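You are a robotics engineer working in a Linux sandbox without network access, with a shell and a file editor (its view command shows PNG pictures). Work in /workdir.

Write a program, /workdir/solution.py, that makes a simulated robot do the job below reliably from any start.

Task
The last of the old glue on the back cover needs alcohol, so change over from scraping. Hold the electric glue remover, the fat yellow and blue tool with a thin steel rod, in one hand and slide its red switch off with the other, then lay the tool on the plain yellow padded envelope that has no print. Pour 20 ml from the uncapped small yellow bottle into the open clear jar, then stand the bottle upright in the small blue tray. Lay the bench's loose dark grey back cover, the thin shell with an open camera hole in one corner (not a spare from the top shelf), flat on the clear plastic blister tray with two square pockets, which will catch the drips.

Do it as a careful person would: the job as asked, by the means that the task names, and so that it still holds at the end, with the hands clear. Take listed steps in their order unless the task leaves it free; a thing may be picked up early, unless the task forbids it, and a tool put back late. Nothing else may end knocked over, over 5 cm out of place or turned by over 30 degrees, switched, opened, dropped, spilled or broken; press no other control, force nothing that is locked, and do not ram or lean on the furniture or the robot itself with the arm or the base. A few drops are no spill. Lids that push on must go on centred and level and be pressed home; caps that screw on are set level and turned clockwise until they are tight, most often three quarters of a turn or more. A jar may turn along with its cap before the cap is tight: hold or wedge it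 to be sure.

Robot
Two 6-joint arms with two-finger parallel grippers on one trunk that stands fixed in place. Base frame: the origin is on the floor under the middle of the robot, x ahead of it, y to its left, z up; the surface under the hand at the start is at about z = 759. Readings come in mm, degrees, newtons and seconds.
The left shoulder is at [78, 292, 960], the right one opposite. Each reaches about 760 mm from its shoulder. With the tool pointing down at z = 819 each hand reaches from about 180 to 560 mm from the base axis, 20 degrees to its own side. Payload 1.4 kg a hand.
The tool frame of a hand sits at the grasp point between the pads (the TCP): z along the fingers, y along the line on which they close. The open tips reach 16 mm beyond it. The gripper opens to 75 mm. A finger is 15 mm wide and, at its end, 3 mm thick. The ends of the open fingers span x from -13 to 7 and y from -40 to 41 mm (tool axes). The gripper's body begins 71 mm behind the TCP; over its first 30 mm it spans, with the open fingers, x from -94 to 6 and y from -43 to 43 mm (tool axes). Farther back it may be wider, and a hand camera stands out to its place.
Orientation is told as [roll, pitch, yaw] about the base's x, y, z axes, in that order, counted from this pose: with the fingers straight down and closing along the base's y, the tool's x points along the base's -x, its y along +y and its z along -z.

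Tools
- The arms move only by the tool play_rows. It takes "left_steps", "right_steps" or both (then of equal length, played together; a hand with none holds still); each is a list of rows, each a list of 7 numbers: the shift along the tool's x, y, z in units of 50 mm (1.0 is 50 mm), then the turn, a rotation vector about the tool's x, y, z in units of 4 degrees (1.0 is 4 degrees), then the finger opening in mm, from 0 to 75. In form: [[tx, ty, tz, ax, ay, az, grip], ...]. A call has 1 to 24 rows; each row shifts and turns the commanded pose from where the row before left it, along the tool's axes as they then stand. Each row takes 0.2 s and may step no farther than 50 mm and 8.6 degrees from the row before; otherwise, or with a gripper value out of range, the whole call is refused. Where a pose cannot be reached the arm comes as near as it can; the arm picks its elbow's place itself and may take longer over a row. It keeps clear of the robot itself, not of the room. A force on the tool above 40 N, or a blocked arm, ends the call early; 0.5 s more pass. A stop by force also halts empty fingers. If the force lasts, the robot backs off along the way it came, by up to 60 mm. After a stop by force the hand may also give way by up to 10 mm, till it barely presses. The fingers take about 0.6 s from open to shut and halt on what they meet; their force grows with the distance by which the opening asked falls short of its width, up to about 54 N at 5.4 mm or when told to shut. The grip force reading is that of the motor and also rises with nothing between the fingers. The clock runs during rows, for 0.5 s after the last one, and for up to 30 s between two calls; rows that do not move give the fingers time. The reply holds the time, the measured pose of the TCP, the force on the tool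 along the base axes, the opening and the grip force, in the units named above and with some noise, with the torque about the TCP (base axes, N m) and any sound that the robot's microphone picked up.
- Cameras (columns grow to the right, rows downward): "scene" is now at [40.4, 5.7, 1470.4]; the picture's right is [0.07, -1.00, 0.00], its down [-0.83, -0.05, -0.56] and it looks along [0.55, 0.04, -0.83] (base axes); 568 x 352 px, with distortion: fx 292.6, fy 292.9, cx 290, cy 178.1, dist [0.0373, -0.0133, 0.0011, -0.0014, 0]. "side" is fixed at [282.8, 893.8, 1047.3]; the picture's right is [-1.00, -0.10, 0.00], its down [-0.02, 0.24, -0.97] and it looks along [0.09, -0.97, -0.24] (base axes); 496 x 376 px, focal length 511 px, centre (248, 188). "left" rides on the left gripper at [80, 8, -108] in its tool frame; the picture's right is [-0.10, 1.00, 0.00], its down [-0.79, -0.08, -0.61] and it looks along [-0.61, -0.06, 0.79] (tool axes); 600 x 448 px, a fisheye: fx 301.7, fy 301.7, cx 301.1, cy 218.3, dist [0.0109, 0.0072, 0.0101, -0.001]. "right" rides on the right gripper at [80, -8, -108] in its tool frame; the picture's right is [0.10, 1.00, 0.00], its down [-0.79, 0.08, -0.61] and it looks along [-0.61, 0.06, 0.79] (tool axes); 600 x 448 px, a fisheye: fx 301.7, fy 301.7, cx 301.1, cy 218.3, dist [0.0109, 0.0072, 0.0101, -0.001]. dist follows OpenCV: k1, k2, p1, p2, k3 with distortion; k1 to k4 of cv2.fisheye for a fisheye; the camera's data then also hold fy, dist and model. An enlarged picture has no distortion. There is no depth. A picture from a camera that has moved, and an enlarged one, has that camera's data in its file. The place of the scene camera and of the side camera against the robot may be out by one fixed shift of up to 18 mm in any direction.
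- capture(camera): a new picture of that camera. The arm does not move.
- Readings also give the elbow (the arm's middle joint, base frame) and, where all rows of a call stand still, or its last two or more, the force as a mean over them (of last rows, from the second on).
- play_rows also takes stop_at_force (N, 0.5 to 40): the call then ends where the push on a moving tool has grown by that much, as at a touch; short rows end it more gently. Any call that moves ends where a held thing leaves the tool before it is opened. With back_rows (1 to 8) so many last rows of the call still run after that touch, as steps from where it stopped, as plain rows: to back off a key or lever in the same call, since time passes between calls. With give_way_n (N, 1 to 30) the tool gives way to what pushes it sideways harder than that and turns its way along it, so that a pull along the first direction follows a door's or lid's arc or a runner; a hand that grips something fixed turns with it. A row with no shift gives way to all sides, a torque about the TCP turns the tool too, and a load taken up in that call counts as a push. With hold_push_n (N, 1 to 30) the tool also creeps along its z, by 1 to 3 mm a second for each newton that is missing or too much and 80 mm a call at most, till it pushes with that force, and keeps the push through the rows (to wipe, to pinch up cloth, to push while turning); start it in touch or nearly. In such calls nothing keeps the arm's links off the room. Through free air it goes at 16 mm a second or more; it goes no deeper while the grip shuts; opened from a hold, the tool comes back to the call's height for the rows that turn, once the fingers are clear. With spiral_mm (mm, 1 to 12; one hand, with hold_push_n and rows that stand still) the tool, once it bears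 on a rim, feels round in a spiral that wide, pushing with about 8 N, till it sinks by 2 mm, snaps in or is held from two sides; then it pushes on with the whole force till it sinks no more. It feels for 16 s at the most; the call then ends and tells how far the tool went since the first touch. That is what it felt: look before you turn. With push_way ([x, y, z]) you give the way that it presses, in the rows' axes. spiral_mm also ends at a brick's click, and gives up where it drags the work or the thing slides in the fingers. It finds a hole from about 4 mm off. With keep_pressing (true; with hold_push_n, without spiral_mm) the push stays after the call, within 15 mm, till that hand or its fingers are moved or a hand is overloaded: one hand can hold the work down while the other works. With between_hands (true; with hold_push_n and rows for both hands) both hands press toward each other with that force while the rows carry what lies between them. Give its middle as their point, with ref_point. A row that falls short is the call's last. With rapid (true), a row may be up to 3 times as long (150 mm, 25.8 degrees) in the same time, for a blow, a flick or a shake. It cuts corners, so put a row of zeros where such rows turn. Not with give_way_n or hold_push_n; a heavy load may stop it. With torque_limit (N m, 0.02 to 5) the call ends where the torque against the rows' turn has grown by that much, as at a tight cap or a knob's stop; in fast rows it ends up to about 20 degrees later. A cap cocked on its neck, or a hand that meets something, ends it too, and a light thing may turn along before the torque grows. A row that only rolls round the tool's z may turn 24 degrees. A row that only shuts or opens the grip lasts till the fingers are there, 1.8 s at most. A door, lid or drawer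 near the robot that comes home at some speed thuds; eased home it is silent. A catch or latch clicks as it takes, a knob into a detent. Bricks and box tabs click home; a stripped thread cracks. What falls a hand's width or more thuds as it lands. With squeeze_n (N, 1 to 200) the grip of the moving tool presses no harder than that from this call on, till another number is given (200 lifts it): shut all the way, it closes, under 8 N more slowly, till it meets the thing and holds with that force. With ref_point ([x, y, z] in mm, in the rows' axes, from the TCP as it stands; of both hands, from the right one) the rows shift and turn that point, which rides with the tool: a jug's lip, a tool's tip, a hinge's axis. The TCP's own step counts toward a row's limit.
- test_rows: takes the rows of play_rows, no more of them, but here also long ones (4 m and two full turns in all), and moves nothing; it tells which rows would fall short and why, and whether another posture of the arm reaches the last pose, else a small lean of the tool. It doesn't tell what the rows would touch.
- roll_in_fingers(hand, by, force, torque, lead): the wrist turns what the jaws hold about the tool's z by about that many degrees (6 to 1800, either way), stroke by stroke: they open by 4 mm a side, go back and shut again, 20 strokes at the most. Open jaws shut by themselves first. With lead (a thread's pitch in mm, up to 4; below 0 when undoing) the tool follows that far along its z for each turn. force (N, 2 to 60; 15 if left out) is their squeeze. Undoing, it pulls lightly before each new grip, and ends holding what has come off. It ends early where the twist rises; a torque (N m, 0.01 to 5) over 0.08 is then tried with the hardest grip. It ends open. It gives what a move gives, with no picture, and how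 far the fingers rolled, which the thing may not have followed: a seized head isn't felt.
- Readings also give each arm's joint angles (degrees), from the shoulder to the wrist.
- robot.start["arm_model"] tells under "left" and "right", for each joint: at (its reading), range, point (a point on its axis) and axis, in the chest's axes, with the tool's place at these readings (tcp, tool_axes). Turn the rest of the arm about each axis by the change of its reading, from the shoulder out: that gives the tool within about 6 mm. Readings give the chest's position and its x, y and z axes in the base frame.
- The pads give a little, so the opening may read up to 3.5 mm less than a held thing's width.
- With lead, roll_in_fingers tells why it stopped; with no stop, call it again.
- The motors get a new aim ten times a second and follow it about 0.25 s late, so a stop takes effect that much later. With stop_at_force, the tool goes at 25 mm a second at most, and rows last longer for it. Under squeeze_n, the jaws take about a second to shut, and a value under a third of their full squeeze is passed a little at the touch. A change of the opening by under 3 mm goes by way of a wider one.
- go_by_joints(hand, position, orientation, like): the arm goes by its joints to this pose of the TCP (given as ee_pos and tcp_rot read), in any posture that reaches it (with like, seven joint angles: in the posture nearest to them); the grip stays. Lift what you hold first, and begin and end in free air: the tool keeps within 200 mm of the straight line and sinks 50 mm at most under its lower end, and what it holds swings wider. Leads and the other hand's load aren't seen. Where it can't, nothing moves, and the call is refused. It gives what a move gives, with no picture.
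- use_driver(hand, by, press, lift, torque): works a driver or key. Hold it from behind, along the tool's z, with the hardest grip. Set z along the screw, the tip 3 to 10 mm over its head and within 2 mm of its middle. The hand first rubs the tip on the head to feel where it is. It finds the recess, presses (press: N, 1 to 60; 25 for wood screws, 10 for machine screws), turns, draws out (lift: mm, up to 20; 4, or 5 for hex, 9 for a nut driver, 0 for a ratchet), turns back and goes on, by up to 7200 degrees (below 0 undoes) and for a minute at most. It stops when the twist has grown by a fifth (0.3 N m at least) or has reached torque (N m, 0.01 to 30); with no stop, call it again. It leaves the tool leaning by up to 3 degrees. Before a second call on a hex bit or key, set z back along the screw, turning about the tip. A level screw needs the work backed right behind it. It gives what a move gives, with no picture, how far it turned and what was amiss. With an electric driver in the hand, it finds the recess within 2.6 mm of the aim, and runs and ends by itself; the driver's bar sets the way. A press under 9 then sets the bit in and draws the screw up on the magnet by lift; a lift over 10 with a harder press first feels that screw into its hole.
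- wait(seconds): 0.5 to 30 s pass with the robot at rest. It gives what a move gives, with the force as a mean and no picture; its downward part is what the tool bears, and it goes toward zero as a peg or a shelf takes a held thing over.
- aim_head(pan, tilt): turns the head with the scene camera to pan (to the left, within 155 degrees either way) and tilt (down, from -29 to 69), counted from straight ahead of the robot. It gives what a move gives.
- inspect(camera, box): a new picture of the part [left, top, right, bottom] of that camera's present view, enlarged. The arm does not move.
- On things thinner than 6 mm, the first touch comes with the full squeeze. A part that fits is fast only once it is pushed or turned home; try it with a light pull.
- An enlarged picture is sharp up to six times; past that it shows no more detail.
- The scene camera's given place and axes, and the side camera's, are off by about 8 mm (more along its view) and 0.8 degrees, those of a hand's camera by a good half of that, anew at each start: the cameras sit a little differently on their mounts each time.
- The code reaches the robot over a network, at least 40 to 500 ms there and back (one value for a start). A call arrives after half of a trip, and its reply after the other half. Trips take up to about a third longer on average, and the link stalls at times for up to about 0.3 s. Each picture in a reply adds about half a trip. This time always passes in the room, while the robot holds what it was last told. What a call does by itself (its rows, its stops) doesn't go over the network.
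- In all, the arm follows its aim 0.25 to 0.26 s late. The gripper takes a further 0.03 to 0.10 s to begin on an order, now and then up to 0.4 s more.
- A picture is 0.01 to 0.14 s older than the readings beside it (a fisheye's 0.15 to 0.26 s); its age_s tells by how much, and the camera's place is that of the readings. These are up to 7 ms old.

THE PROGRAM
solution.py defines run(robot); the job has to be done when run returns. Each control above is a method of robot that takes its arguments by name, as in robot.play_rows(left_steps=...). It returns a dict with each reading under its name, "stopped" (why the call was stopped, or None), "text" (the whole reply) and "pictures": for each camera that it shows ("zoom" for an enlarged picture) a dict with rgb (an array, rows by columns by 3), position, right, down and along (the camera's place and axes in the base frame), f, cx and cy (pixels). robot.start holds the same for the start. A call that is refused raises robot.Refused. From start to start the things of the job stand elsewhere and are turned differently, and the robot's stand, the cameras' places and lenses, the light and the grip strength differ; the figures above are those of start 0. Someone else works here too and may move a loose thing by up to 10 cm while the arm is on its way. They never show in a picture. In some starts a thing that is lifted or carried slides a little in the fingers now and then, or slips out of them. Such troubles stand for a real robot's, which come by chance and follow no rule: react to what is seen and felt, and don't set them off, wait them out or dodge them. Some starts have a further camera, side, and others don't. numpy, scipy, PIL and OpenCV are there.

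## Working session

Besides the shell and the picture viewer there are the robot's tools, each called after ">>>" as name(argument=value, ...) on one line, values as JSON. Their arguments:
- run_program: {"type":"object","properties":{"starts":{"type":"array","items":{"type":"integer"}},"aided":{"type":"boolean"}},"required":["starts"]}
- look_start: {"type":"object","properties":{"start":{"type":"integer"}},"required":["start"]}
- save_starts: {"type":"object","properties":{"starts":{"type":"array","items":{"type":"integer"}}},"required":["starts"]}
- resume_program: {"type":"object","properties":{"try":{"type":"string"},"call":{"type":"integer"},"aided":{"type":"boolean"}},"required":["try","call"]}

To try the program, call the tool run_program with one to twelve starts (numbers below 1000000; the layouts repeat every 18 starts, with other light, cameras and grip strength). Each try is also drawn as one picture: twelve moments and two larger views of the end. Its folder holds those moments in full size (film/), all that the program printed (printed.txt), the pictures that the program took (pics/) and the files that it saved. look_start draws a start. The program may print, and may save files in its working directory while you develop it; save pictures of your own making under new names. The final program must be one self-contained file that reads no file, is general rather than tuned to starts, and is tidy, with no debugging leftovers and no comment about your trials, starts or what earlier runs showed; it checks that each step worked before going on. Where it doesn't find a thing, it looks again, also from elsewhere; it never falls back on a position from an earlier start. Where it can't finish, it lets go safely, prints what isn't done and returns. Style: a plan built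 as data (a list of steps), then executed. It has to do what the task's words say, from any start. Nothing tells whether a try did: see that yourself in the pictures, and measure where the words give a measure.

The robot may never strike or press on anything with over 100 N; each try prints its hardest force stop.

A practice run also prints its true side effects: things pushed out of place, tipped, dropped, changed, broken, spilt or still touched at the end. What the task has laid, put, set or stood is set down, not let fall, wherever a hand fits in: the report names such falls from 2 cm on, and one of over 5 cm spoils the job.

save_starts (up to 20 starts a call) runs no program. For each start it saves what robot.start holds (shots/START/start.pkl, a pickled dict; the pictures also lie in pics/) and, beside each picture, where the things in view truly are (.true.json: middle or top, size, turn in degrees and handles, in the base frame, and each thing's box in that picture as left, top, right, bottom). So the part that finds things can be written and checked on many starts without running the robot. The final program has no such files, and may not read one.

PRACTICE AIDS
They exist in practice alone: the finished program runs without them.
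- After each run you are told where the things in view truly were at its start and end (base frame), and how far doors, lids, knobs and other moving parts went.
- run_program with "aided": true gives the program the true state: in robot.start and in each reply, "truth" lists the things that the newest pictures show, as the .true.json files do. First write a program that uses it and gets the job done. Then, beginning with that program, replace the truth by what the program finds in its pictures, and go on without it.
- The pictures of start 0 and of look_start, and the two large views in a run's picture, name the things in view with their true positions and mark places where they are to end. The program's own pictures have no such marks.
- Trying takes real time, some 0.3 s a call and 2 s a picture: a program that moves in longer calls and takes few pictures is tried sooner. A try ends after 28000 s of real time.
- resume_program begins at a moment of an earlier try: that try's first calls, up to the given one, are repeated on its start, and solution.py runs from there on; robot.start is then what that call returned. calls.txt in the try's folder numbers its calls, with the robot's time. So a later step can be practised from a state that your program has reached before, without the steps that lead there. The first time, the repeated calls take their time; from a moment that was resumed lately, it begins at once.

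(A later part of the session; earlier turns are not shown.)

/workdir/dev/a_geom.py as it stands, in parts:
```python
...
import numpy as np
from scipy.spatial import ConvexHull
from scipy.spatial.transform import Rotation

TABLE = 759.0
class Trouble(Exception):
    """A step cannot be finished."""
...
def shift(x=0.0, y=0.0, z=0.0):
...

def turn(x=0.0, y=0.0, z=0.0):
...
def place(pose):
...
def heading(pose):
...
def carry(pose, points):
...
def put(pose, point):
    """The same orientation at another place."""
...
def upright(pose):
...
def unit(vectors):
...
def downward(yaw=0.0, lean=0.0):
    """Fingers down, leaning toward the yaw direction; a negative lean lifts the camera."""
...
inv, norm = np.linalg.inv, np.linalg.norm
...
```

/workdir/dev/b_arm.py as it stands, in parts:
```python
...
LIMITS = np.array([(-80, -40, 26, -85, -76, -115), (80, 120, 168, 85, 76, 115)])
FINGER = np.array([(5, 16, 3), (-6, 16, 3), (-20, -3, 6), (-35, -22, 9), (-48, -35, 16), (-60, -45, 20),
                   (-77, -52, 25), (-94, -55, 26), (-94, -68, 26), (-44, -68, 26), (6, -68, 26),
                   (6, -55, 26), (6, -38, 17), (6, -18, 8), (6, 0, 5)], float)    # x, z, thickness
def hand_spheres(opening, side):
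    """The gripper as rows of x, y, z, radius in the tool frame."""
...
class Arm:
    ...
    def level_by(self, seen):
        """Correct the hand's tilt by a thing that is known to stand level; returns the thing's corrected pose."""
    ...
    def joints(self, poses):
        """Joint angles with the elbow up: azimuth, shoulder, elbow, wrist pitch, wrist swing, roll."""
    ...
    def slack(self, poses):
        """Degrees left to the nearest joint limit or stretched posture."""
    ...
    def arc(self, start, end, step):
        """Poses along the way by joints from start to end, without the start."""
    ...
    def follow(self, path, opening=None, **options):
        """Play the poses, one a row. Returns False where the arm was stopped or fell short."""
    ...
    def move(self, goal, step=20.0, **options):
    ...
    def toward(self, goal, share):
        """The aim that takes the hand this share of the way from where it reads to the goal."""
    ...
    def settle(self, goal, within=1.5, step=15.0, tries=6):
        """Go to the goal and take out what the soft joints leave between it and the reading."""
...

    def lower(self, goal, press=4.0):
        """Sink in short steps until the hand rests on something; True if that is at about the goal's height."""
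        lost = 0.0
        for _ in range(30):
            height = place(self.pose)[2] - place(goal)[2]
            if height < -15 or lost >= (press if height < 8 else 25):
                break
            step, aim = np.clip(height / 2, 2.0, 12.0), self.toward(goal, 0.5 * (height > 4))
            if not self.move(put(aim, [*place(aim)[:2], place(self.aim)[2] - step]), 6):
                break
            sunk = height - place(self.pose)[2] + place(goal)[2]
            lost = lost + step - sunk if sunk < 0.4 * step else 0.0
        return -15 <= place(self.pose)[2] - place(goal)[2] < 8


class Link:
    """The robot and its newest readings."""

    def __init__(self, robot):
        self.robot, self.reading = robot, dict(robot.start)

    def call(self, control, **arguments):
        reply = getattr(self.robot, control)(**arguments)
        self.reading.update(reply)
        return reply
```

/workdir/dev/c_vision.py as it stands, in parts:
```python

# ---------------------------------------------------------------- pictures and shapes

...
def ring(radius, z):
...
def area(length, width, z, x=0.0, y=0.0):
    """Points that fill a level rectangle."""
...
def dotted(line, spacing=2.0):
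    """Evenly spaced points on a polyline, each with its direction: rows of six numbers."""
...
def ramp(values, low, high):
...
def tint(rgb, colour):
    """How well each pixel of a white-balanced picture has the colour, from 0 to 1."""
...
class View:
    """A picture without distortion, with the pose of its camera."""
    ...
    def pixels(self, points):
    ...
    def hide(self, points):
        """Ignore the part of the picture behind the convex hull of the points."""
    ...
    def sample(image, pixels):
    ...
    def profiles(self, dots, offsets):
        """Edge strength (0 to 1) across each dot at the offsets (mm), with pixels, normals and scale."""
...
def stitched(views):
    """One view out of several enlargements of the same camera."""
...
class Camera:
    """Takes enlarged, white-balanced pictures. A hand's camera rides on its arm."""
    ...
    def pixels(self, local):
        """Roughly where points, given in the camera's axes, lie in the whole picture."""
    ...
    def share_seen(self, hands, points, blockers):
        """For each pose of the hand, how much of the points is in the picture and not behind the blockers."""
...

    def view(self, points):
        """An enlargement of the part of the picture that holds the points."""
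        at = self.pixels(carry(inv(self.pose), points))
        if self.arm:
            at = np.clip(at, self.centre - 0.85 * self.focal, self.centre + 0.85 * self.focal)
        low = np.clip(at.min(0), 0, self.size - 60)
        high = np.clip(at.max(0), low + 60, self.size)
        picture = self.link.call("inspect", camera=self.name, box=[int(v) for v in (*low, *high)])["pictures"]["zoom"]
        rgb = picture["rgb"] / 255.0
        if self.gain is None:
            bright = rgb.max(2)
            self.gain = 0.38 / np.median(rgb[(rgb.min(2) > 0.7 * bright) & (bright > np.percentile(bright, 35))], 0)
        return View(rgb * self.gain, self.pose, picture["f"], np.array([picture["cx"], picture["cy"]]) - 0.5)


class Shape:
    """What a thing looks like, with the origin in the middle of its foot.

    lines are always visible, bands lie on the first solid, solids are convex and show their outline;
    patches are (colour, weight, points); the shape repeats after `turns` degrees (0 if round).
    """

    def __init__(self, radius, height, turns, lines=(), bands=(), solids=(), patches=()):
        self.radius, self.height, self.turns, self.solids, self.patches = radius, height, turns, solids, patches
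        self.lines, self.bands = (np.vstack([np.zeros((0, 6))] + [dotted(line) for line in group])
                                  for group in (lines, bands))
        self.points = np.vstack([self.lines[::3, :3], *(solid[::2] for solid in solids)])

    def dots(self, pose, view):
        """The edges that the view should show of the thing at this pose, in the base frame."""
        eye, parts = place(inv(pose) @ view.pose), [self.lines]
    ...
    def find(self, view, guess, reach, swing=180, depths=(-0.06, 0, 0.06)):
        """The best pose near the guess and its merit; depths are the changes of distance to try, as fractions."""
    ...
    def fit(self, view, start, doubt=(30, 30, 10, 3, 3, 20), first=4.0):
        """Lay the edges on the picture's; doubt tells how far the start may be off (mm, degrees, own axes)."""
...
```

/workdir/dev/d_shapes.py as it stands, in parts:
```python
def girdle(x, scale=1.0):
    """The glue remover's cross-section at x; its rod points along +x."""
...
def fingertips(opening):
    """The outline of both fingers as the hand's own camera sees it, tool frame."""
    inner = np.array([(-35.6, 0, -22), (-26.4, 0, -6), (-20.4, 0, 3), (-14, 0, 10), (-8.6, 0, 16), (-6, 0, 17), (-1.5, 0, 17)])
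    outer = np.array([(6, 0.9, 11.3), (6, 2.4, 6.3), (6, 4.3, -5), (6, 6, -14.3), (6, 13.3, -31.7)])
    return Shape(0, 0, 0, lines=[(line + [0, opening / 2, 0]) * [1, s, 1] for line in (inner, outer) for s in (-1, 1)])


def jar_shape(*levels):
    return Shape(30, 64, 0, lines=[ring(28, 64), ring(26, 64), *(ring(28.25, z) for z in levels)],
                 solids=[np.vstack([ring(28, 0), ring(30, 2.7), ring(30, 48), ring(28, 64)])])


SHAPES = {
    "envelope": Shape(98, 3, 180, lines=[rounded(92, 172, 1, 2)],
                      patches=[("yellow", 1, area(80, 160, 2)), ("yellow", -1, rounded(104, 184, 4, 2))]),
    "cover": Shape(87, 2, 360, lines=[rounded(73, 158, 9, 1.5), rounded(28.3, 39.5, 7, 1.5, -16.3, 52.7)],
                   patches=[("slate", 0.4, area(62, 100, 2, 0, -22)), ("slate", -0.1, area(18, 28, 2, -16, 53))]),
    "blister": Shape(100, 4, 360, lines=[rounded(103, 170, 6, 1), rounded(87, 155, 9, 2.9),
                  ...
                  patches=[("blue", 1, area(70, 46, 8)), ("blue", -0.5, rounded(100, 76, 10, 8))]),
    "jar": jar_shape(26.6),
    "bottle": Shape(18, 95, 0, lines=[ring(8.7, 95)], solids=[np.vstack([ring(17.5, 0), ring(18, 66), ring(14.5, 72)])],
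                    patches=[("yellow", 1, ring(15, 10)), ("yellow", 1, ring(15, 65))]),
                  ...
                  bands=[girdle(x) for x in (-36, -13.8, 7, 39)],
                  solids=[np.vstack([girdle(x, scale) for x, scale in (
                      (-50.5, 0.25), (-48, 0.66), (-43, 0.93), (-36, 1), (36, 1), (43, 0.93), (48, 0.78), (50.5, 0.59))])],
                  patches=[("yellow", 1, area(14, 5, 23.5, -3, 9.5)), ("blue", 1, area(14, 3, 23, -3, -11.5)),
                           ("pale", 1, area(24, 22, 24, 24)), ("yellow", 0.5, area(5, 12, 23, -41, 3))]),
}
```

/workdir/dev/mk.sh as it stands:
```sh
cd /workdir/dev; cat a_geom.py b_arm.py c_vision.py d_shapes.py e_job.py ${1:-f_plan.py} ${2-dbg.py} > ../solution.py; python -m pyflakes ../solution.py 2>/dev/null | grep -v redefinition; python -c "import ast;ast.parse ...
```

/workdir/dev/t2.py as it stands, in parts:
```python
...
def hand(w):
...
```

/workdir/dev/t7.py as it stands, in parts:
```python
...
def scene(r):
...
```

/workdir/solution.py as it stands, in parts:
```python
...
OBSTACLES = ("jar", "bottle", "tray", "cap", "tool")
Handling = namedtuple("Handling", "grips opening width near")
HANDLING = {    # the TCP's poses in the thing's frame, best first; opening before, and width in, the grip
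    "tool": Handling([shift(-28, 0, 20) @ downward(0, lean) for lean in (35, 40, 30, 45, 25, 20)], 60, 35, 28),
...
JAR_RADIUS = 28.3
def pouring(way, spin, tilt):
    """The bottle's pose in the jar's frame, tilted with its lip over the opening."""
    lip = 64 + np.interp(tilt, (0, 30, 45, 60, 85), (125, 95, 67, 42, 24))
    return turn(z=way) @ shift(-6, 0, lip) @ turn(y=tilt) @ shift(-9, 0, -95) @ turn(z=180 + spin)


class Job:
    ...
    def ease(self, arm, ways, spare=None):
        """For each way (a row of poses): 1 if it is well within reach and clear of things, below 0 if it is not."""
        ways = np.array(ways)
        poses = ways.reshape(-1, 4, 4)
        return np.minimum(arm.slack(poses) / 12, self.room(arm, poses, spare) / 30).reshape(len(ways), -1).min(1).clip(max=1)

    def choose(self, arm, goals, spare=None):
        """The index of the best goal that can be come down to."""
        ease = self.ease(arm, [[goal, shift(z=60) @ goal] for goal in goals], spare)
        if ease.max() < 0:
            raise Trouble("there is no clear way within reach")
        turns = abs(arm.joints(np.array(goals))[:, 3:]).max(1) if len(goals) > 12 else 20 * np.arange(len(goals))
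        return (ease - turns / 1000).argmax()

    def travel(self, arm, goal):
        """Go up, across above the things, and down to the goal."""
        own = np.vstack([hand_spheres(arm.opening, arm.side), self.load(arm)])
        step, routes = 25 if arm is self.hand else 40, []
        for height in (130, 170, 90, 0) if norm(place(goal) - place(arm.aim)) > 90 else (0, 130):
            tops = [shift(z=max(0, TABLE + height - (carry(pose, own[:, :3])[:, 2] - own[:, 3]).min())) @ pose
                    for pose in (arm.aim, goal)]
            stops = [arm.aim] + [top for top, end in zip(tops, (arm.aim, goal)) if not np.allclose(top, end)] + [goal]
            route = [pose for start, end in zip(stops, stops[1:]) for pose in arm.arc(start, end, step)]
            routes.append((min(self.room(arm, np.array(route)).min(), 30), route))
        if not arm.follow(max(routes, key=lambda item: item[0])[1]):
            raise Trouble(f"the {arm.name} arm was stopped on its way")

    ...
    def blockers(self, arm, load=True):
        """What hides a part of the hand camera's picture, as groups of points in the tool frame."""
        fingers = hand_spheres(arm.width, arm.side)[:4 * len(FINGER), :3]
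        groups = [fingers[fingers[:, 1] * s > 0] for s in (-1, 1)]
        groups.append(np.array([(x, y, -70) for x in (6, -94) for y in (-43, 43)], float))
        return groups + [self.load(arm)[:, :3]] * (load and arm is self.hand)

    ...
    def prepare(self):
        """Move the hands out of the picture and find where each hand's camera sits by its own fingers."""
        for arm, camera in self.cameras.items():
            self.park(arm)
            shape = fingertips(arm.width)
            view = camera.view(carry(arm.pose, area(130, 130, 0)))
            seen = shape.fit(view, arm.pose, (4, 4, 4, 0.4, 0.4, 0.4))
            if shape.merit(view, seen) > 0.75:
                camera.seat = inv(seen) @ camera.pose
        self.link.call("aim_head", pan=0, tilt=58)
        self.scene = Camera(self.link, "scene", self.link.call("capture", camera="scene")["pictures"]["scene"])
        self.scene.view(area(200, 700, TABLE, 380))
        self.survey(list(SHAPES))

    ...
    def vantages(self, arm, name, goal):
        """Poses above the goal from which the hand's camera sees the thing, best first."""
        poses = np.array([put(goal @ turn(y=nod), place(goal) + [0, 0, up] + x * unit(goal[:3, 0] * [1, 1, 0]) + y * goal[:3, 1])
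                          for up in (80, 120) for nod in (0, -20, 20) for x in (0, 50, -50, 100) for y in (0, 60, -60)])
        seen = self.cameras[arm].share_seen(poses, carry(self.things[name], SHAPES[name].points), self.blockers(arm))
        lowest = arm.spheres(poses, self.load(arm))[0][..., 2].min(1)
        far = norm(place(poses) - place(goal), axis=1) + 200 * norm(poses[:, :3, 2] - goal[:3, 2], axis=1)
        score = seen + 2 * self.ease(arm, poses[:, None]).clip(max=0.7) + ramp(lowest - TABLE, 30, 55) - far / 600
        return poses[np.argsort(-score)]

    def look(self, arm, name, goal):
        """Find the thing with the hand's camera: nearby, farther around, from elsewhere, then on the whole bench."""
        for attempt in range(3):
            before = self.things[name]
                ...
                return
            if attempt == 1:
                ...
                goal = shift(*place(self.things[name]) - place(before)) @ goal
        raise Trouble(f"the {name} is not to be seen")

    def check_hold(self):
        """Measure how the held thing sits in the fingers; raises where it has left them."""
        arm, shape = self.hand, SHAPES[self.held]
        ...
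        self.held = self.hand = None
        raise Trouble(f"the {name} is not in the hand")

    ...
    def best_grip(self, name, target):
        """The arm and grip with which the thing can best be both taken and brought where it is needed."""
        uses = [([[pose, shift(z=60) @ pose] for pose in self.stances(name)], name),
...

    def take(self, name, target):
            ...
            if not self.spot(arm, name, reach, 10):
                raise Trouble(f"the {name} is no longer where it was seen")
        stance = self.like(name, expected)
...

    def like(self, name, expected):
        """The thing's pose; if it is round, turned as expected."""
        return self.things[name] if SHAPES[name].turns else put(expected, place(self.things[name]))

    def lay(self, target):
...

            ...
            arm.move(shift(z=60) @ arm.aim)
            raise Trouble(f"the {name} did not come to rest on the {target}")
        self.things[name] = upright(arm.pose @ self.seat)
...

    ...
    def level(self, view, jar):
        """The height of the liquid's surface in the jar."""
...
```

```bash
cd /workdir/dev; mkdir -p old; cp a_geom.py b_arm.py c_vision.py d_shapes.py e_job.py old/
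python - <<'EOF'
import re
s=open('a_geom.py').read()
s=s.replace("from scipy.spatial import ConvexHull\n","from scipy.spatial import ConvexHull\nfrom scipy.spatial.distance import cdist\n")
open('a_geom.py','w').write(s)

s=open('b_arm.py').read()
a=s.index("    def lower(self");b=s.index("class Link")
s=s[:a]+'''    def lower(self, goal, press=4.0):
        """Sink in short steps until the hand rests on something; returns how far above the goal that is."""
        lost, moving = 0.0, False
        for _ in range(30):
            height = place(self.pose)[2] - place(goal)[2]
            if height < -DEEPEST or lost >= (press if moving else 22):
                break
            step, aim = np.clip(height / 2.5, 2.0, 10.0), self.toward(goal, 0.6 * (height > 3))
            if not self.move(put(aim, [*place(aim)[:2], place(self.aim)[2] - step]), 6):
                break
            sunk = height - place(self.pose)[2] + place(goal)[2]
            moving = moving or sunk > 0.6 * step
            lost = lost + step - sunk if sunk < 0.4 * step else 0.0
        return place(self.pose)[2] - place(goal)[2]


'''+s[b:]
s=s.replace("FINGER = np.array(","DEEPEST = 18.0                              # how far below its expected height a surface is felt for\nFINGER = np.array(")
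s=s.replace('''        reply = getattr(self.robot, control)(**arguments)
''','''        try:
            reply = getattr(self.robot, control)(**arguments)
        except self.robot.Refused as refusal:
            raise Trouble(f"{control} was refused: {refusal}")
''')
open('b_arm.py','w').write(s)

s=open('c_vision.py').read()
a=s.index("    def view(self, points):");b=s.index("class Shape")
s=s[:a]+'''    def view(self, points, margin=0.0):
        """An enlargement of the part of the picture that holds the points, with at most 4 pixels to the mm."""
        spread = margin * np.vstack([np.diag([1, 1, 0.3]), np.diag([-1, -1, -0.3])])
        local = carry(inv(self.pose), (points[:, None] + spread).reshape(-1, 3))
        at = self.pixels(local)
        if self.arm:
            at = np.clip(at, self.centre - 0.85 * self.focal, self.centre + 0.85 * self.focal)
        low = np.clip(at.min(0), 0, self.size - 60)
        high = np.clip(at.max(0), low + 60, self.size)
        picture = self.link.call("inspect", camera=self.name, box=[int(v) for v in (*low, *high)])["pictures"]["zoom"]
        rgb = picture["rgb"] / 255.0
        if self.gain is None:
            bright = rgb.max(2)
            self.gain = 0.38 / np.median(rgb[(rgb.min(2) > 0.7 * bright) & (bright > np.percentile(bright, 35))], 0)
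        scale = min(1.0, 4 * max(local[:, 2].mean(), 100) / picture["f"])
        rgb = cv2.resize(rgb * self.gain, None, fx=scale, fy=scale, interpolation=cv2.INTER_AREA)
        return View(rgb, self.pose, scale * picture["f"], scale * np.array([picture["cx"], picture["cy"]]) - 0.5)


'''+s[b:]
s=s.replace('''    patches are (colour, weight, points); the shape repeats after `turns` degrees (0 if round).
    """

    def __init__(self, radius, height, turns, lines=(), bands=(), solids=(), patches=()):''','''    patches are (colour, weight, points); the shape repeats after `turns` degrees (0 if round);
    extra points only count for keeping clear of things.
    """

    def __init__(self, radius, height, turns, lines=(), bands=(), solids=(), patches=(), extra=()):''')
s=s.replace('''        self.points = np.vstack([self.lines[::3, :3], *(solid[::2] for solid in solids)])
''','''        self.points = np.vstack([self.lines[::3, :3], *(solid[::2] for solid in solids)])
        self.bulk = np.vstack([self.points[::3], *extra])
''')
open('c_vision.py','w').write(s)

s=open('d_shapes.py').read()
s=s.replace('''    inner = np.array([(-35.6, 0, -22), (-26.4, 0, -6), (-20.4, 0, 3), (-14, 0, 10), (-8.6, 0, 16), (-6, 0, 17), (-1.5, 0, 17)])
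''','''    inner = np.array([(-35.6, 0, -22), (-26.4, 0, -6), (-20.4, 0, 3), (-14, 0, 10), (-8.6, 0, 16), (-6, 0, 17),
                      (-1.5, 0, 17)])
''')
a=s.index("def jar_shape");b=s.index("SHAPES = {")
s=s[:a]+'''JAR_RADIUS, FIRST_LEVEL = 28.15, 26.6       # of the liquid in the jar
'''+s[b:]
s=s.replace('''    "jar": jar_shape(26.6),
''','''    "jar": Shape(30, 64, 0, lines=[ring(28, 64), ring(26, 64), ring(JAR_RADIUS, FIRST_LEVEL)],
                 solids=[np.vstack([ring(28, 0), ring(30, 2.7), ring(30, 48), ring(28, 64)])]),
''')
s=s.replace('''                  solids=[np.vstack([girdle(x, scale) for x, scale in (
                      (-50.5, 0.25), (-48, 0.66), (-43, 0.93), (-36, 1), (36, 1), (43, 0.93), (48, 0.78), (50.5, 0.59))])],
''','''                  solids=[np.vstack([girdle(x, scale) for x, scale in (
                      (-50.5, 0.25), (-48, 0.66), (-43, 0.93), (-36, 1),
                      (36, 1), (43, 0.93), (48, 0.78), (50.5, 0.59))])],
''')
s=s.replace('''("yellow", 0.5, area(5, 12, 23, -41, 3))]),''','''("yellow", 0.5, area(5, 12, 23, -41, 3))],
                  extra=[(x, 0, 12) for x in (70, 85, 100, 113)]),''')
open('d_shapes.py','w').write(s)
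EOF
cat > e_job.py <<'EOF'


# ---------------------------------------------------------------- how each thing is handled

ROUND = [turn(z=yaw) for yaw in range(0, 360, 10)]
OBSTACLES = ("jar", "bottle", "tray", "cap", "tool")
Handling = namedtuple("Handling", "grips opening width near")
HANDLING = {    # the TCP's poses in the thing's frame, best first; opening before and in the grip; height of last look
    "tool": Handling([shift(-28, 0, 20) @ downward(0, lean) for lean in (35, 40, 30, 45, 25, 20)], 60, 35, 28),
    "bottle": Handling([shift(z=53) @ downward(0, -33)], 75, 35, 35),
    "cover": Handling([shift(17, 51) @ downward(yaw, lean) @ shift(z=-16) for lean in (0, 12, -12, 24, -24)
                       for yaw in (90, -90)], 58, 38, 22),
}
Support = namedtuple("Support", "rests leeway")
SUPPORTS = {    # the poses in which a thing may lie on it, best first; how far off the middle (x, y) and how high
    "envelope": Support([turn(z=way + skew) @ shift(-12, 0, 3) for skew in (0, 15, -15) for way in (90, -90)],
                        (25, 50, 18)),
    "tray": Support([shift(z=2) @ pose for pose in ROUND], (23, 11, 7)),
    "blister": Support([turn(z=way) @ shift(z=4) for way in (0, 180)], (16, 20, 18)),
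}
SWITCH_FRONT, SWITCH_TRAVEL = np.array([4.0, 0.0, 25.0]), 6.0       # while it is on, in the glue remover's frame
POURS = [(way, spin) for spin in (40, -40, 25, -25, 0) for way in range(0, 360, 15)]
POUR_TILTS = (0, 45, 70, 95)


def pouring(way, spin, tilt):
    """The bottle's pose in the jar's frame, tilted with its lip over the opening."""
    lip = SHAPES["jar"].height + np.interp(tilt, (0, 30, 45, 60, 85), (125, 100, 72, 48, 30))
    return turn(z=way) @ shift(-5, 0, lip) @ turn(y=tilt) @ shift(-9, 0, -95) @ turn(z=180 + spin)


def gaps_between(first, second):
    """For each pose of the first set of spheres, the least gap to any pose of the second."""
    (centres, radii), (others, sizes) = first, second
    gaps = cdist(centres.reshape(-1, 3), others.reshape(-1, 3)) - np.tile(sizes, len(others))
    return (gaps.min(1).reshape(len(centres), -1) - radii).min(1)


# ---------------------------------------------------------------- moving and looking

class Bench:
    """Knows where the things are, finds them, and moves the hands among them."""

    def __init__(self, robot):
        self.link = Link(robot)
        self.arms = [Arm(self.link, name) for name in ("left", "right")]
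        self.cameras = {arm: Camera(self.link, arm.name, robot.start["pictures"][arm.name], arm) for arm in self.arms}
        self.scene = None
        self.things = {}                                # name: pose
        self.held = self.hand = self.seat = None        # what is held, by which arm, and its pose in the tool frame

    def other(self, arm):
        return self.arms[arm is self.arms[0]]

    def load(self, arm):
        """What the arm holds, as rows of x, y, z, radius in the tool frame."""
        points = carry(self.seat, SHAPES[self.held].bulk) if arm is self.hand else np.zeros((0, 3))
        return np.c_[points, np.zeros(len(points))]

    def gaps(self, name, spheres):
        """For each pose of the spheres, the least gap to the thing."""
        (centres, radii), foot = spheres, place(self.things[name])
        out = norm(centres[..., :2] - foot[:2], axis=-1) - SHAPES[name].radius
        up = centres[..., 2] - foot[2] - SHAPES[name].height
        return (np.where((out > 0) & (up > 0), np.hypot(out, up), np.maximum(out, up)) - radii).min(1)

    def room(self, spheres, spare=None):
        """For each pose of the spheres, the least gap to the things or the robot's platform."""
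        centres, radii = spheres
        platform = (np.maximum(centres[..., 0] - 150, centres[..., 2] - 900) - radii)[:, radii < 50].min(1)
        names = set(OBSTACLES) & set(self.things) - {spare, self.held}
        return np.min([platform] + [self.gaps(name, spheres) for name in names], 0)

    def ease(self, arm, ways, spare=None):
        """For each way (a row of poses): 1 if it is well within reach and clear of things, below 0 if it is not."""
        poses = np.reshape(ways, (-1, 4, 4))
        ease = np.minimum(arm.slack(poses) / 12, self.room(arm.spheres(poses, self.load(arm)), spare) / 30)
        return ease.reshape(len(ways), -1).min(1).clip(max=1)

    def choose(self, arm, goals, spare=None):
        """The index of the best goal that can be come down to; of many, one that leaves the wrist near its middle."""
        ease = self.ease(arm, [[goal, shift(z=60) @ goal] for goal in goals], spare)
        if ease.max() < -0.2:
            raise Trouble("there is no clear way within reach")
        cost = abs(arm.joints(np.array(goals))[:, 3:]).max(1) if len(goals) > 12 else 20 * np.arange(len(goals))
        return (ease - cost / 1000).argmax()

    def travel(self, arm, goal):
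        """Go up, across above the things, and down to the goal."""
        own, other = np.vstack([hand_spheres(arm.opening, arm.side), self.load(arm)]), self.other(arm)
        step, routes = 25 if arm is self.hand else 40, []
        for height in (130, 170, 210, 90, 0) if norm(place(goal) - place(arm.aim)) > 90 else (0, 130):
            tops = [shift(z=max(0, TABLE + height - (carry(pose, own[:, :3])[:, 2] - own[:, 3]).min())) @ pose
                    for pose in (arm.aim, goal)]
            stops = [arm.aim] + [top for top, end in zip(tops, (arm.aim, goal)) if not np.allclose(top, end)] + [goal]
            route = [pose for start, end in zip(stops, stops[1:]) for pose in arm.arc(start, end, step)]
            spheres = arm.spheres(np.array(route), self.load(arm))
            beside = gaps_between(spheres, other.spheres(other.pose[None], self.load(other)))
            routes.append((np.minimum(self.room(spheres), beside - 10).clip(max=30) - 30).sum())
            routes[-1] = routes[-1], route
        if not arm.follow(max(routes, key=lambda item: item[0])[1]):
            raise Trouble(f"the {arm.name} arm was stopped on its way")

    def park(self, *arms):
        for arm in arms:
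            goal = shift(260, 470 * arm.side, 985) @ downward(10 * arm.side)
            if norm(place(goal) - place(arm.aim)) > 20:
                self.travel(arm, goal)

    def blockers(self, arm, load=True):
        """What hides a part of the hand camera's picture, as groups of points in the tool frame."""
        fingers = hand_spheres(arm.width, arm.side)[:4 * len(FINGER), :3]
        groups = [fingers[fingers[:, 1] * s > 0] for s in (-1, 1)]
        groups.append(np.array([(x, y, -70) for x in (6, -94) for y in (-43, 43)], float))
        return groups + ([carry(self.seat, SHAPES[self.held].points)] if load and arm is self.hand else [])

    def view(self, arm, points, margin, load=True):
        view = self.cameras[arm].view(points, margin)
        for group in self.blockers(arm, load):
            view.hide(carry(arm.pose, group))
        return view

    def outline(self, name):
        return carry(self.things[name], SHAPES[name].points)

    def prepare(self):
        """Move the hands out of the picture, find where their cameras sit by the fingers, and find the things."""
        self.park(*self.arms)
        for arm, camera in self.cameras.items():
            shape, view = fingertips(arm.width), camera.view(carry(arm.pose, area(130, 130, 0)))
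            seen = shape.fit(view, arm.pose, (4, 4, 4, 0.4, 0.4, 0.4))
            if shape.merit(view, seen) > 0.75:
                camera.seat = inv(seen) @ camera.pose
        self.link.call("aim_head", pan=0, tilt=58)
        self.scene = Camera(self.link, "scene", self.link.call("capture", camera="scene")["pictures"]["scene"])
        self.scene.view(area(200, 700, TABLE, 380))
        self.survey(list(SHAPES))

    def survey(self, names):
        """Look for the things on the whole bench with the scene camera."""
        view = stitched([self.scene.view(area(330, 390, TABLE, x, y)) for x in (310, 620) for y in (-340, 20, 380)])
        for name, shape in SHAPES.items():
            if name in names:
                pose, merit = shape.find(view, shift(450, 30, TABLE), (320, 500), depths=(0,))
                ray = place(pose) - place(view.pose)
                if merit > 0.5:
                    self.things[name] = upright(shift(*ray * (TABLE - place(pose)[2]) / ray[2]) @ pose)
            if name in ("envelope", "tool") and name in self.things and name != self.held:
                view.hide(self.outline(name))

    def sweep(self, name):
        """Look for the thing on the whole bench with the cameras of the free hands."""
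        for arm in (arm for arm in self.arms if arm is not self.hand):
            self.park(self.other(arm))
            for x, y in ((330, 330), (480, 330), (480, 80), (330, 80)):
                self.travel(arm, shift(x, y * arm.side, 990) @ downward(0, -15))
                self.things[name] = shift(x, y * arm.side, TABLE)
                if self.spot(arm, name, 170, least=0.75):
                    return self.park(arm)
                del self.things[name]
        raise Trouble(f"the {name} is not to be seen")

    def need(self, *names):
        """Search for those of the things whose place is not known."""
        for name in names:
            if name not in self.things:
                self.park(*self.arms)
                self.survey([name])
            if name not in self.things:
                self.sweep(name)

    def spot(self, arm, name, reach, swing=180, least=0.65, under=None):
        """Look for the thing, which may lie under another, from where the hand is, and note where it stands."""
        view = self.view(arm, self.outline(name), reach)
        if under:
            view.hide(self.outline(under))
        pose, merit = SHAPES[name].find(view, self.things[name], reach, swing)
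        if merit < least or pose[2, 2] < 0.97:
            return False
        self.things[name] = arm.level_by(pose) if merit > 0.75 else upright(pose)
        return True

    def vantages(self, arm, name, goal):
        """Poses above the goal from which the hand's camera sees the thing, best first."""
        back, aside = unit(goal[:3, 0] * [1, 1, 0]), goal[:3, 1]
        poses = np.array([shift(*x * back + y * aside + [0, 0, up]) @ goal @ turn(y=nod) for up in (90, 130)
                          for nod in (0, -20, 20) for x in (0, 50, -50, 100) for y in (0, 60, -60)])
        seen = self.cameras[arm].share_seen(poses, self.outline(name), self.blockers(arm))
        lowest = arm.spheres(poses, self.load(arm))[0][..., 2].min(1)
        far = norm(place(poses) - place(goal), axis=1) + 200 * norm(poses[:, :3, 2] - goal[:3, 2], axis=1)
        score = seen + 2 * self.ease(arm, poses[:, None]).clip(max=0.7) + ramp(lowest - TABLE, 0, 110) - far / 600
        return poses[np.argsort(-score)]

    def look(self, arm, name, goal):
        """Find the thing with the hand's camera: nearby, farther around, then from elsewhere."""
        vantages = self.vantages(arm, name, goal)
        elsewhere = vantages[norm(place(vantages) - place(vantages[0]), axis=1) > 70]
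        for vantage in (vantages[0], elsewhere[0]):
            self.travel(arm, vantage)
            if self.spot(arm, name, 45, 30) or self.spot(arm, name, 130):
                return
        del self.things[name]
        raise Trouble(f"the {name} is not where it was seen")

    def check_hold(self):
        """Measure how the held thing sits in the fingers; raises where it has left them."""
        arm, name, shape = self.hand, self.held, SHAPES[self.held]
        guess = arm.pose @ self.seat
        if abs(arm.width - HANDLING[name].width) > 12:
            self.things[name] = put(upright(guess), [*place(guess)[:2], TABLE])
            self.held = self.hand = None
            arm.grip(75)
            raise Trouble(f"the {name} is not in the hand")
        view = self.view(arm, carry(guess, shape.points), 15, load=False)
        pose = shape.fit(view, guess, (4, 4, 4, 5, 5, 5))
        merit = shape.merit(view, pose)
        if merit < 0.75:
            pose, merit = max((pose, merit), shape.find(view, guess, 25, 20), key=lambda item: item[1])
        if merit > 0.6:
            self.seat = inv(arm.pose) @ pose


class Gauge:
    """Reads the volume in the jar from the side, through the camera of a hand at rest."""

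    def __init__(self, camera, jar):
        self.camera, self.jar = camera, inv(camera.pose) @ jar
        dots = dotted(ring(JAR_RADIUS, 0), 1.5)
        self.arc = dots[unit(dots[:, :3]) @ unit(place(inv(self.jar)) * [1, 1, 0]) > 0.3]
        self.level = FIRST_LEVEL

    def line(self, view, low, high):
        """The height of the clearest level line on the jar's near wall, and how clear it is."""
        jar, heights = view.pose @ self.jar, np.arange(low, high, 0.1)
        dots = np.vstack([self.arc + [0, 0, z, 0, 0, 0] for z in heights])
        strength = view.profiles(np.c_[carry(jar, dots[:, :3]), dots[:, 3:] @ jar[:3, :3].T], np.zeros(1))[0]
        strength = strength.reshape(len(heights), -1).mean(1)
        top = (strength - 0.85 * strength.max()).clip(min=0) * (abs(heights - heights[strength.argmax()]) < 0.7)
        return top @ heights / (top.sum() + 1e-9), strength.max()

    def read(self):
        """The volume in ml."""
        for _ in range(3):
            view = self.camera.view(carry(self.camera.pose @ self.jar, SHAPES["jar"].points), 8)
            (foot, firm), (level, clear) = self.line(view, -1.5, 1.7), self.line(view, self.level - 4, self.level + 14)
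            if min(firm, clear) > 0.25:
                self.level = level
                return np.pi * JAR_RADIUS ** 2 * (level - foot) / 1000
        raise Trouble("the level in the jar cannot be read")


# ---------------------------------------------------------------- the steps

class Job(Bench):
    def __init__(self, robot):
        super().__init__(robot)
        self.first_volume = None        # in the jar before any pouring

    def stances(self, name):
        """The poses that the thing may be taken to have: a round one has many."""
        return [self.things[name] @ pose for pose in (ROUND[:1] if SHAPES[name].turns else ROUND)]

    def like(self, name, expected):
        """The thing's pose; if it is round, turned as expected."""
        return self.things[name] if SHAPES[name].turns else put(expected, place(self.things[name]))

    def best_grip(self, name, target):
        """The arm and grip with which the thing can best be both taken and brought where it is needed."""
        uses = [[[shift(z=up) @ pose for up in (0, 60)] for pose in poses]
                for poses in (self.stances(name), [self.things[target] @ rest for rest in SUPPORTS[target].rests])]
        if name == "bottle":
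            uses.append([[self.things["jar"] @ pouring(*pour, tilt) for tilt in POUR_TILTS] for pour in POURS])
        options = [(arm, grip) for grip in HANDLING[name].grips for arm in self.arms]
        ease = [min(self.ease(arm, np.array(ways) @ grip, name).max() for ways in uses) - index / 100
                for index, (arm, grip) in enumerate(options)]
        return options[int(np.argmax(ease))]

    def take(self, name, target):
        """Pick the thing up so that it can later be set down on the target."""
        self.need(name, target, *["jar"] * (name == "bottle"))
        handling = HANDLING[name]
        for _ in range(4):
            arm, grip = self.best_grip(name, target)
            self.park(self.other(arm))
            arm.opening, stances = handling.opening, self.stances(name)
            expected = stances[self.choose(arm, [stance @ grip for stance in stances], name)]
            self.look(arm, name, expected @ grip)
            found = inv(expected) @ self.like(name, expected)
            if norm(place(found)) < 45 and abs(heading(found)) < 20:
                break
        for up, reach in ((70, 25), (handling.near, 12)):
            arm.settle(shift(z=up) @ self.like(name, expected) @ grip, 2.5, 25)
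            if not self.spot(arm, name, reach, 10):
                raise Trouble(f"the {name} is no longer where it was seen")
        stance = self.like(name, expected)
        arm.settle(shift(z=handling.near - 6) @ stance @ grip)
        if name == "cover":
            arm.lower(stance @ grip)
        elif not arm.settle(stance @ grip, 1.5, 8):
            arm.move(shift(z=70) @ arm.aim)
            raise Trouble(f"the fingers did not get round the {name}")
        self.held, self.hand, self.seat = name, arm, inv(arm.pose) @ stance
        arm.grip(0)
        for up, step in ((25, 6), (50, 15)):
            arm.move(shift(z=up) @ arm.aim, step)
            self.check_hold()

    def lay(self, name, target):
        """Set the held thing down on the target, let go, and see that it lies there."""
        self.need(target)
        arm, support = self.hand, SUPPORTS[target]

        def goal(index=None):
            goals = [self.things[target] @ rest @ inv(self.seat) for rest in support.rests]
            return goals[self.choose(arm, goals, target) if index is None else index]
        self.look(arm, target, goal())
        self.check_hold()
        index = self.choose(arm, [goal(index) for index in range(len(support.rests))], target)
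        self.travel(arm, shift(z=55) @ goal(index))
        arm.settle(shift(z=34) @ goal(index), 3)
        self.check_hold()
        self.spot(arm, target, 15, 10)
        arm.settle(shift(z=26) @ goal(index))
        if not -DEEPEST < arm.lower(goal(index)) < support.leeway[2]:
            arm.move(shift(z=60) @ arm.aim)
            raise Trouble(f"the {name} did not come to rest on the {target}")
        self.let_go()
        if not self.spot(arm, name, 25, 20):
            self.look(arm, name, shift(z=-60) @ arm.aim)
        self.spot(arm, target, 110, under=name)
        if (abs(place(inv(self.things[target]) @ self.things[name])[:2]) > support.leeway[:2]).any():
            raise Trouble(f"the {name} does not lie well on the {target}")

    def let_go(self):
        arm, name = self.hand, self.held
        self.things[name] = upright(arm.pose @ self.seat)
        self.held = self.hand = None
        arm.grip(min(arm.width + 8, 75))
        arm.grip(HANDLING[name].opening)
        arm.move(shift(z=30) @ arm.aim, 8)
        arm.move(shift(z=55) @ arm.aim)

    def meeting(self, holder, pusher):
        """Where to hold the glue remover, and the pusher's pose in its frame with the tip at the switch."""
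        lean = np.clip(85 - np.degrees(np.arccos(-self.seat[2, 2])), 45, 62)
        pushes = [shift(*SWITCH_FRONT) @ turn(y=lean) @ downward(yaw) @ shift(3, 0, -16) for yaw in (90, -90)]
        options = [(shift(x, y, z) @ turn(z=yaw), push) for z in (910, 940) for x in (400, 360, 440)
                   for y in (0, 60, -60) for yaw in range(-120, 121, 15) for push in pushes]
        holding = self.ease(holder, [[spot @ inv(self.seat)] for spot, _ in options])
        pushing = self.ease(pusher, [[spot @ shift(x, 0, z) @ push for x, z in ((-15, 0), (60, 60))]
                                     for spot, push in options])
        return options[np.minimum(holding, pushing).argmax()]

    def see_switch(self, pusher, tool, reach):
        """The held glue remover's pose as the pusher sees it, and how far its switch has been slid back."""
        shape = SHAPES["tool"]
        view = self.view(pusher, carry(tool, shape.points), reach)
        tool, merit = shape.find(view, tool, reach, 15)
        slot = np.arange(-16, 8, 0.2)
        points = np.stack([np.c_[slot, np.full((len(slot), 2), (y, 27.5))] for y in (-1.5, 0, 1.5)])
        red = slot[view.sample(tint(view.rgb, "red"), view.pixels(carry(tool, points))).mean(0) > 0.5]
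        if merit < 0.5 or len(red) < 15:
            raise Trouble("the switch is not to be seen")
        return tool, -4.0 - red.min()

    def switch_off(self):
        """Slide the held glue remover's switch back with the shut fingers of the other hand."""
        holder, pusher = self.hand, self.other(self.hand)
        spot, push = self.meeting(holder, pusher)
        self.travel(holder, spot @ inv(self.seat))
        self.check_hold()
        holder.settle(spot @ inv(self.seat), 3)
        pusher.opening, tool = 0.0, holder.pose @ self.seat
        self.travel(pusher, tool @ shift(70, 0, 70) @ push)
        try:
            for effort in (1.0, 1.4, 1.8, 2.2, None):
                for x, z, reach in ((40, 40, 40), (20, 20, 15)):
                    pusher.settle(tool @ shift(x, 0, z) @ push, 2.5)
                    tool, slid = self.see_switch(pusher, tool, reach)
                if slid > SWITCH_TRAVEL - 1.5:
                    return
                if effort:
                    self.stroke(pusher, tool, push, effort)
            raise Trouble("the switch stays on")
        finally:
            pusher.move(tool @ shift(80, 0, 70) @ push)
            pusher.opening = 75.0
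            self.park(pusher)

    @staticmethod
    def stroke(pusher, tool, push, effort):
        """Set the fingertip down before the switch, draw it backward over the casing, and lift it off."""
        back, aside, start = -tool[:3, 0], tool[:3, 1], tool @ shift(x=7) @ push
        pusher.settle(shift(z=14) @ start)
        pusher.lower(start, 3 * effort)
        for _ in range(int((7 + SWITCH_TRAVEL + 12 * effort) / 4)):
            astray = (place(start) - place(pusher.pose)) @ aside
            pusher.move(shift(*4 * back + 0.7 * astray * aside) @ pusher.aim, 2)
        pusher.move(shift(*-16 * effort * back + [0, 0, 16]) @ pusher.aim, 8)

    def pour_places(self, arm, watcher):
        """The best way to tilt the bottle, and the best pose for the other hand to watch the jar from."""
        jar, eye = self.things["jar"], self.cameras[watcher].seat
        ways = np.array([[jar @ pouring(*pour, tilt) @ inv(self.seat) for tilt in POUR_TILTS] for pour in POURS])
        clear = self.gaps("jar", arm.spheres(ways.reshape(-1, 4, 4), self.load(arm))).reshape(len(ways), -1).min(1)
        merits = np.minimum(self.ease(arm, ways, "jar"), clear / 14) + 0.6 * self.cameras[arm].share_seen(
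            ways[:, 2], self.outline("jar"), self.blockers(arm))
        options = []
        for far in (330, 400, 470):
            posts = np.array([jar @ shift(z=30) @ downward(yaw, lean) @ shift(*-place(eye @ shift(z=far)))
                              for lean in (24, 16) for yaw in range(0, 360, 15)])
            posts = posts[np.argsort(-watcher.slack(posts))[:16]]
            sight = np.array([(*place(eye @ shift(z=depth)), 8) for depth in np.arange(150, far - 45, 20)])
            centres, radii = watcher.spheres(posts, sight)
            ease = np.minimum(watcher.slack(posts) / 8, self.room((centres, radii), "jar") / 20).clip(max=1)
            for index in np.argsort(-merits)[:12]:
                apart = gaps_between((centres, radii), arm.spheres(ways[index], self.load(arm)))
                scores = merits[index] + np.minimum(ease, apart / 50) - far / 2000 - 0.1 * (posts[:, 2, 2] < -0.94)
                options.append((scores.max(), POURS[index], posts[scores.argmax()]))
        return max(options, key=lambda item: item[0])[1:]

    def watch(self, watcher, post):
        """Bring the free hand's camera to the post and set a gauge up on the jar."""
        for up in (0, 25, -20):
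            self.travel(watcher, shift(z=up) @ post)
            view = self.view(watcher, self.outline("jar"), 60)
            jar, merit = SHAPES["jar"].find(view, self.things["jar"], 60, depths=np.linspace(-0.16, 0.16, 5))
            if merit > 0.6:
                return Gauge(self.cameras[watcher], jar)
        raise Trouble("the jar is not to be seen from the side")

    def pour(self, amount):
        """Pour so many ml from the held bottle into the jar, while the other hand's camera watches the level."""
        self.need("jar")
        arm, watcher = self.hand, self.other(self.hand)

        def goal(tilt):
            return self.things["jar"] @ pouring(*way, tilt) @ inv(self.seat)
        way, post = self.pour_places(arm, watcher)
        self.look(arm, "jar", shift(z=-60) @ goal(0))
        self.check_hold()
        way, post = self.pour_places(arm, watcher)
        self.travel(arm, shift(z=25) @ goal(25))
        try:
            gauge = self.watch(watcher, post)
            self.check_hold()
            self.meter(gauge, goal, amount)
        finally:
            self.park(watcher)

    def meter(self, gauge, goal, amount):
        """Tilt the bottle little by little until the amount is in the jar; goal gives the hand's pose for a tilt."""
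        arm, tilt = self.hand, 25.0

        def tilt_by(angle, step):
            nonlocal tilt
            stops = tilt + np.linspace(0, angle, int(abs(angle) / step) + 2)[1:]
            path, tilt = [goal(stop) @ inv(goal(tilt)) @ arm.aim for stop in stops], tilt + angle
            return arm.follow(path)

        def poured():
            return gauge.read() - self.first_volume
        self.first_volume = self.first_volume or np.mean([gauge.read() for _ in range(2)])
        before = have = poured()
        try:
            while have < min(before + 0.7, amount - 1.5) and tilt < 100:
                self.spot(arm, "jar", 40 if tilt < 30 else 12, least=0.6)
                tilt += np.interp(tilt, (45, 70), (10, 2.5))
                arm.settle(goal(tilt), 2.5, 8, 3)
                self.check_hold()
                have = poured()
            for _ in range(4):
                rate, then = 0.0, self.link.reading["t"]
                while have + 1.2 * rate < amount - 0.3:
                    if rate < (amount - have) / 12 + 0.1:
                        if tilt > 115 or not tilt_by(np.clip((amount - have) / 8, 0.5, 1.5), 2):
                            raise Trouble(f"only {have:.0f} ml could be poured")
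                    else:
                        self.link.call("wait", seconds=0.5)
                    before, have = have, poured()
                    rate, then = (have - before) / (self.link.reading["t"] - then), self.link.reading["t"]
                tilt_by(-16, 6)
                self.link.call("wait", seconds=1.5)
                have = poured()
                if have > amount - 1.5:
                    break
                tilt_by(12, 3)
        finally:
            tilt_by(-tilt, 7)
        if abs(have - amount) > 4:
            print(f"{have:.0f} ml were poured instead of {amount}")
EOF
cat > f_plan.py <<'EOF'

    def clear_away(self):
        """Set down what is still held on a free spot, and take the hands out of the way."""
        if self.held:
            arm, name = self.hand, self.held
            self.park(self.other(arm))
            poses = [put(self.things[name], [*place(self.things[name])[:2], TABLE]) @ pose for pose in ROUND]
            goals = [pose @ inv(self.seat) for pose in (poses[:1] if SHAPES[name].turns else poses)]
            goal = goals[self.ease(arm, [[goal] for goal in goals]).argmax()]
            self.travel(arm, shift(z=50) @ goal)
            arm.lower(shift(z=-15) @ goal)
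            self.let_go()
        self.park(*self.arms)


# ---------------------------------------------------------------- the plan

Step = namedtuple("Step", "text holding action arguments")
TOOL, BOTTLE, COVER = ("tool", "envelope"), ("bottle", "tray"), ("cover", "blister")    # a thing and where it goes
PLAN = [
    Step("find the things", None, Job.prepare, ()),
    Step("slide the glue remover's switch off", TOOL, Job.switch_off, ()),
    Step("lay the glue remover on the envelope", TOOL, Job.lay, TOOL),
    Step("pour 20 ml into the jar", BOTTLE, Job.pour, (20,)),
    Step("stand the bottle in the blue tray", BOTTLE, Job.lay, BOTTLE),
    Step("lay the back cover on the blister tray", COVER, Job.lay, COVER),
    Step("take the hands clear", None, Job.clear_away, ()),
]
ATTEMPTS = 5


def carry_out(job, step):
    """Do the step, first picking up what it needs in the hand; returns None, or why it could not be done."""
    for _ in range(ATTEMPTS):
        try:
            if step.holding and job.held != step.holding[0]:
                if job.held:
                    job.clear_away()
                job.take(*step.holding)
            return step.action(job, *step.arguments)
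        except Trouble as trouble:
            reason = str(trouble)
    return reason


def run(robot):
    job = Job(robot)
    for step in PLAN:
        reason = carry_out(job, step)
        if reason:
            print(f"Not done: {step.text} ({reason})")
EOF
python - <<'EOF'
s=open('/workdir/dev/e_job.py').read()
s=s.replace('''            routes.append((np.minimum(self.room(spheres), beside - 10).clip(max=30) - 30).sum())
            routes[-1] = routes[-1], route
''','''            routes.append((min(self.room(spheres).min(), beside.min() - 10, 30), route))
''')
open('/workdir/dev/e_job.py','w').write(s)
EOF
sh mk.sh f_plan.py ""; awk 'length>120' ../solution.py | cut -c1-60; wc -l ../solution.py
```

```text
1092 ../solution.py
```

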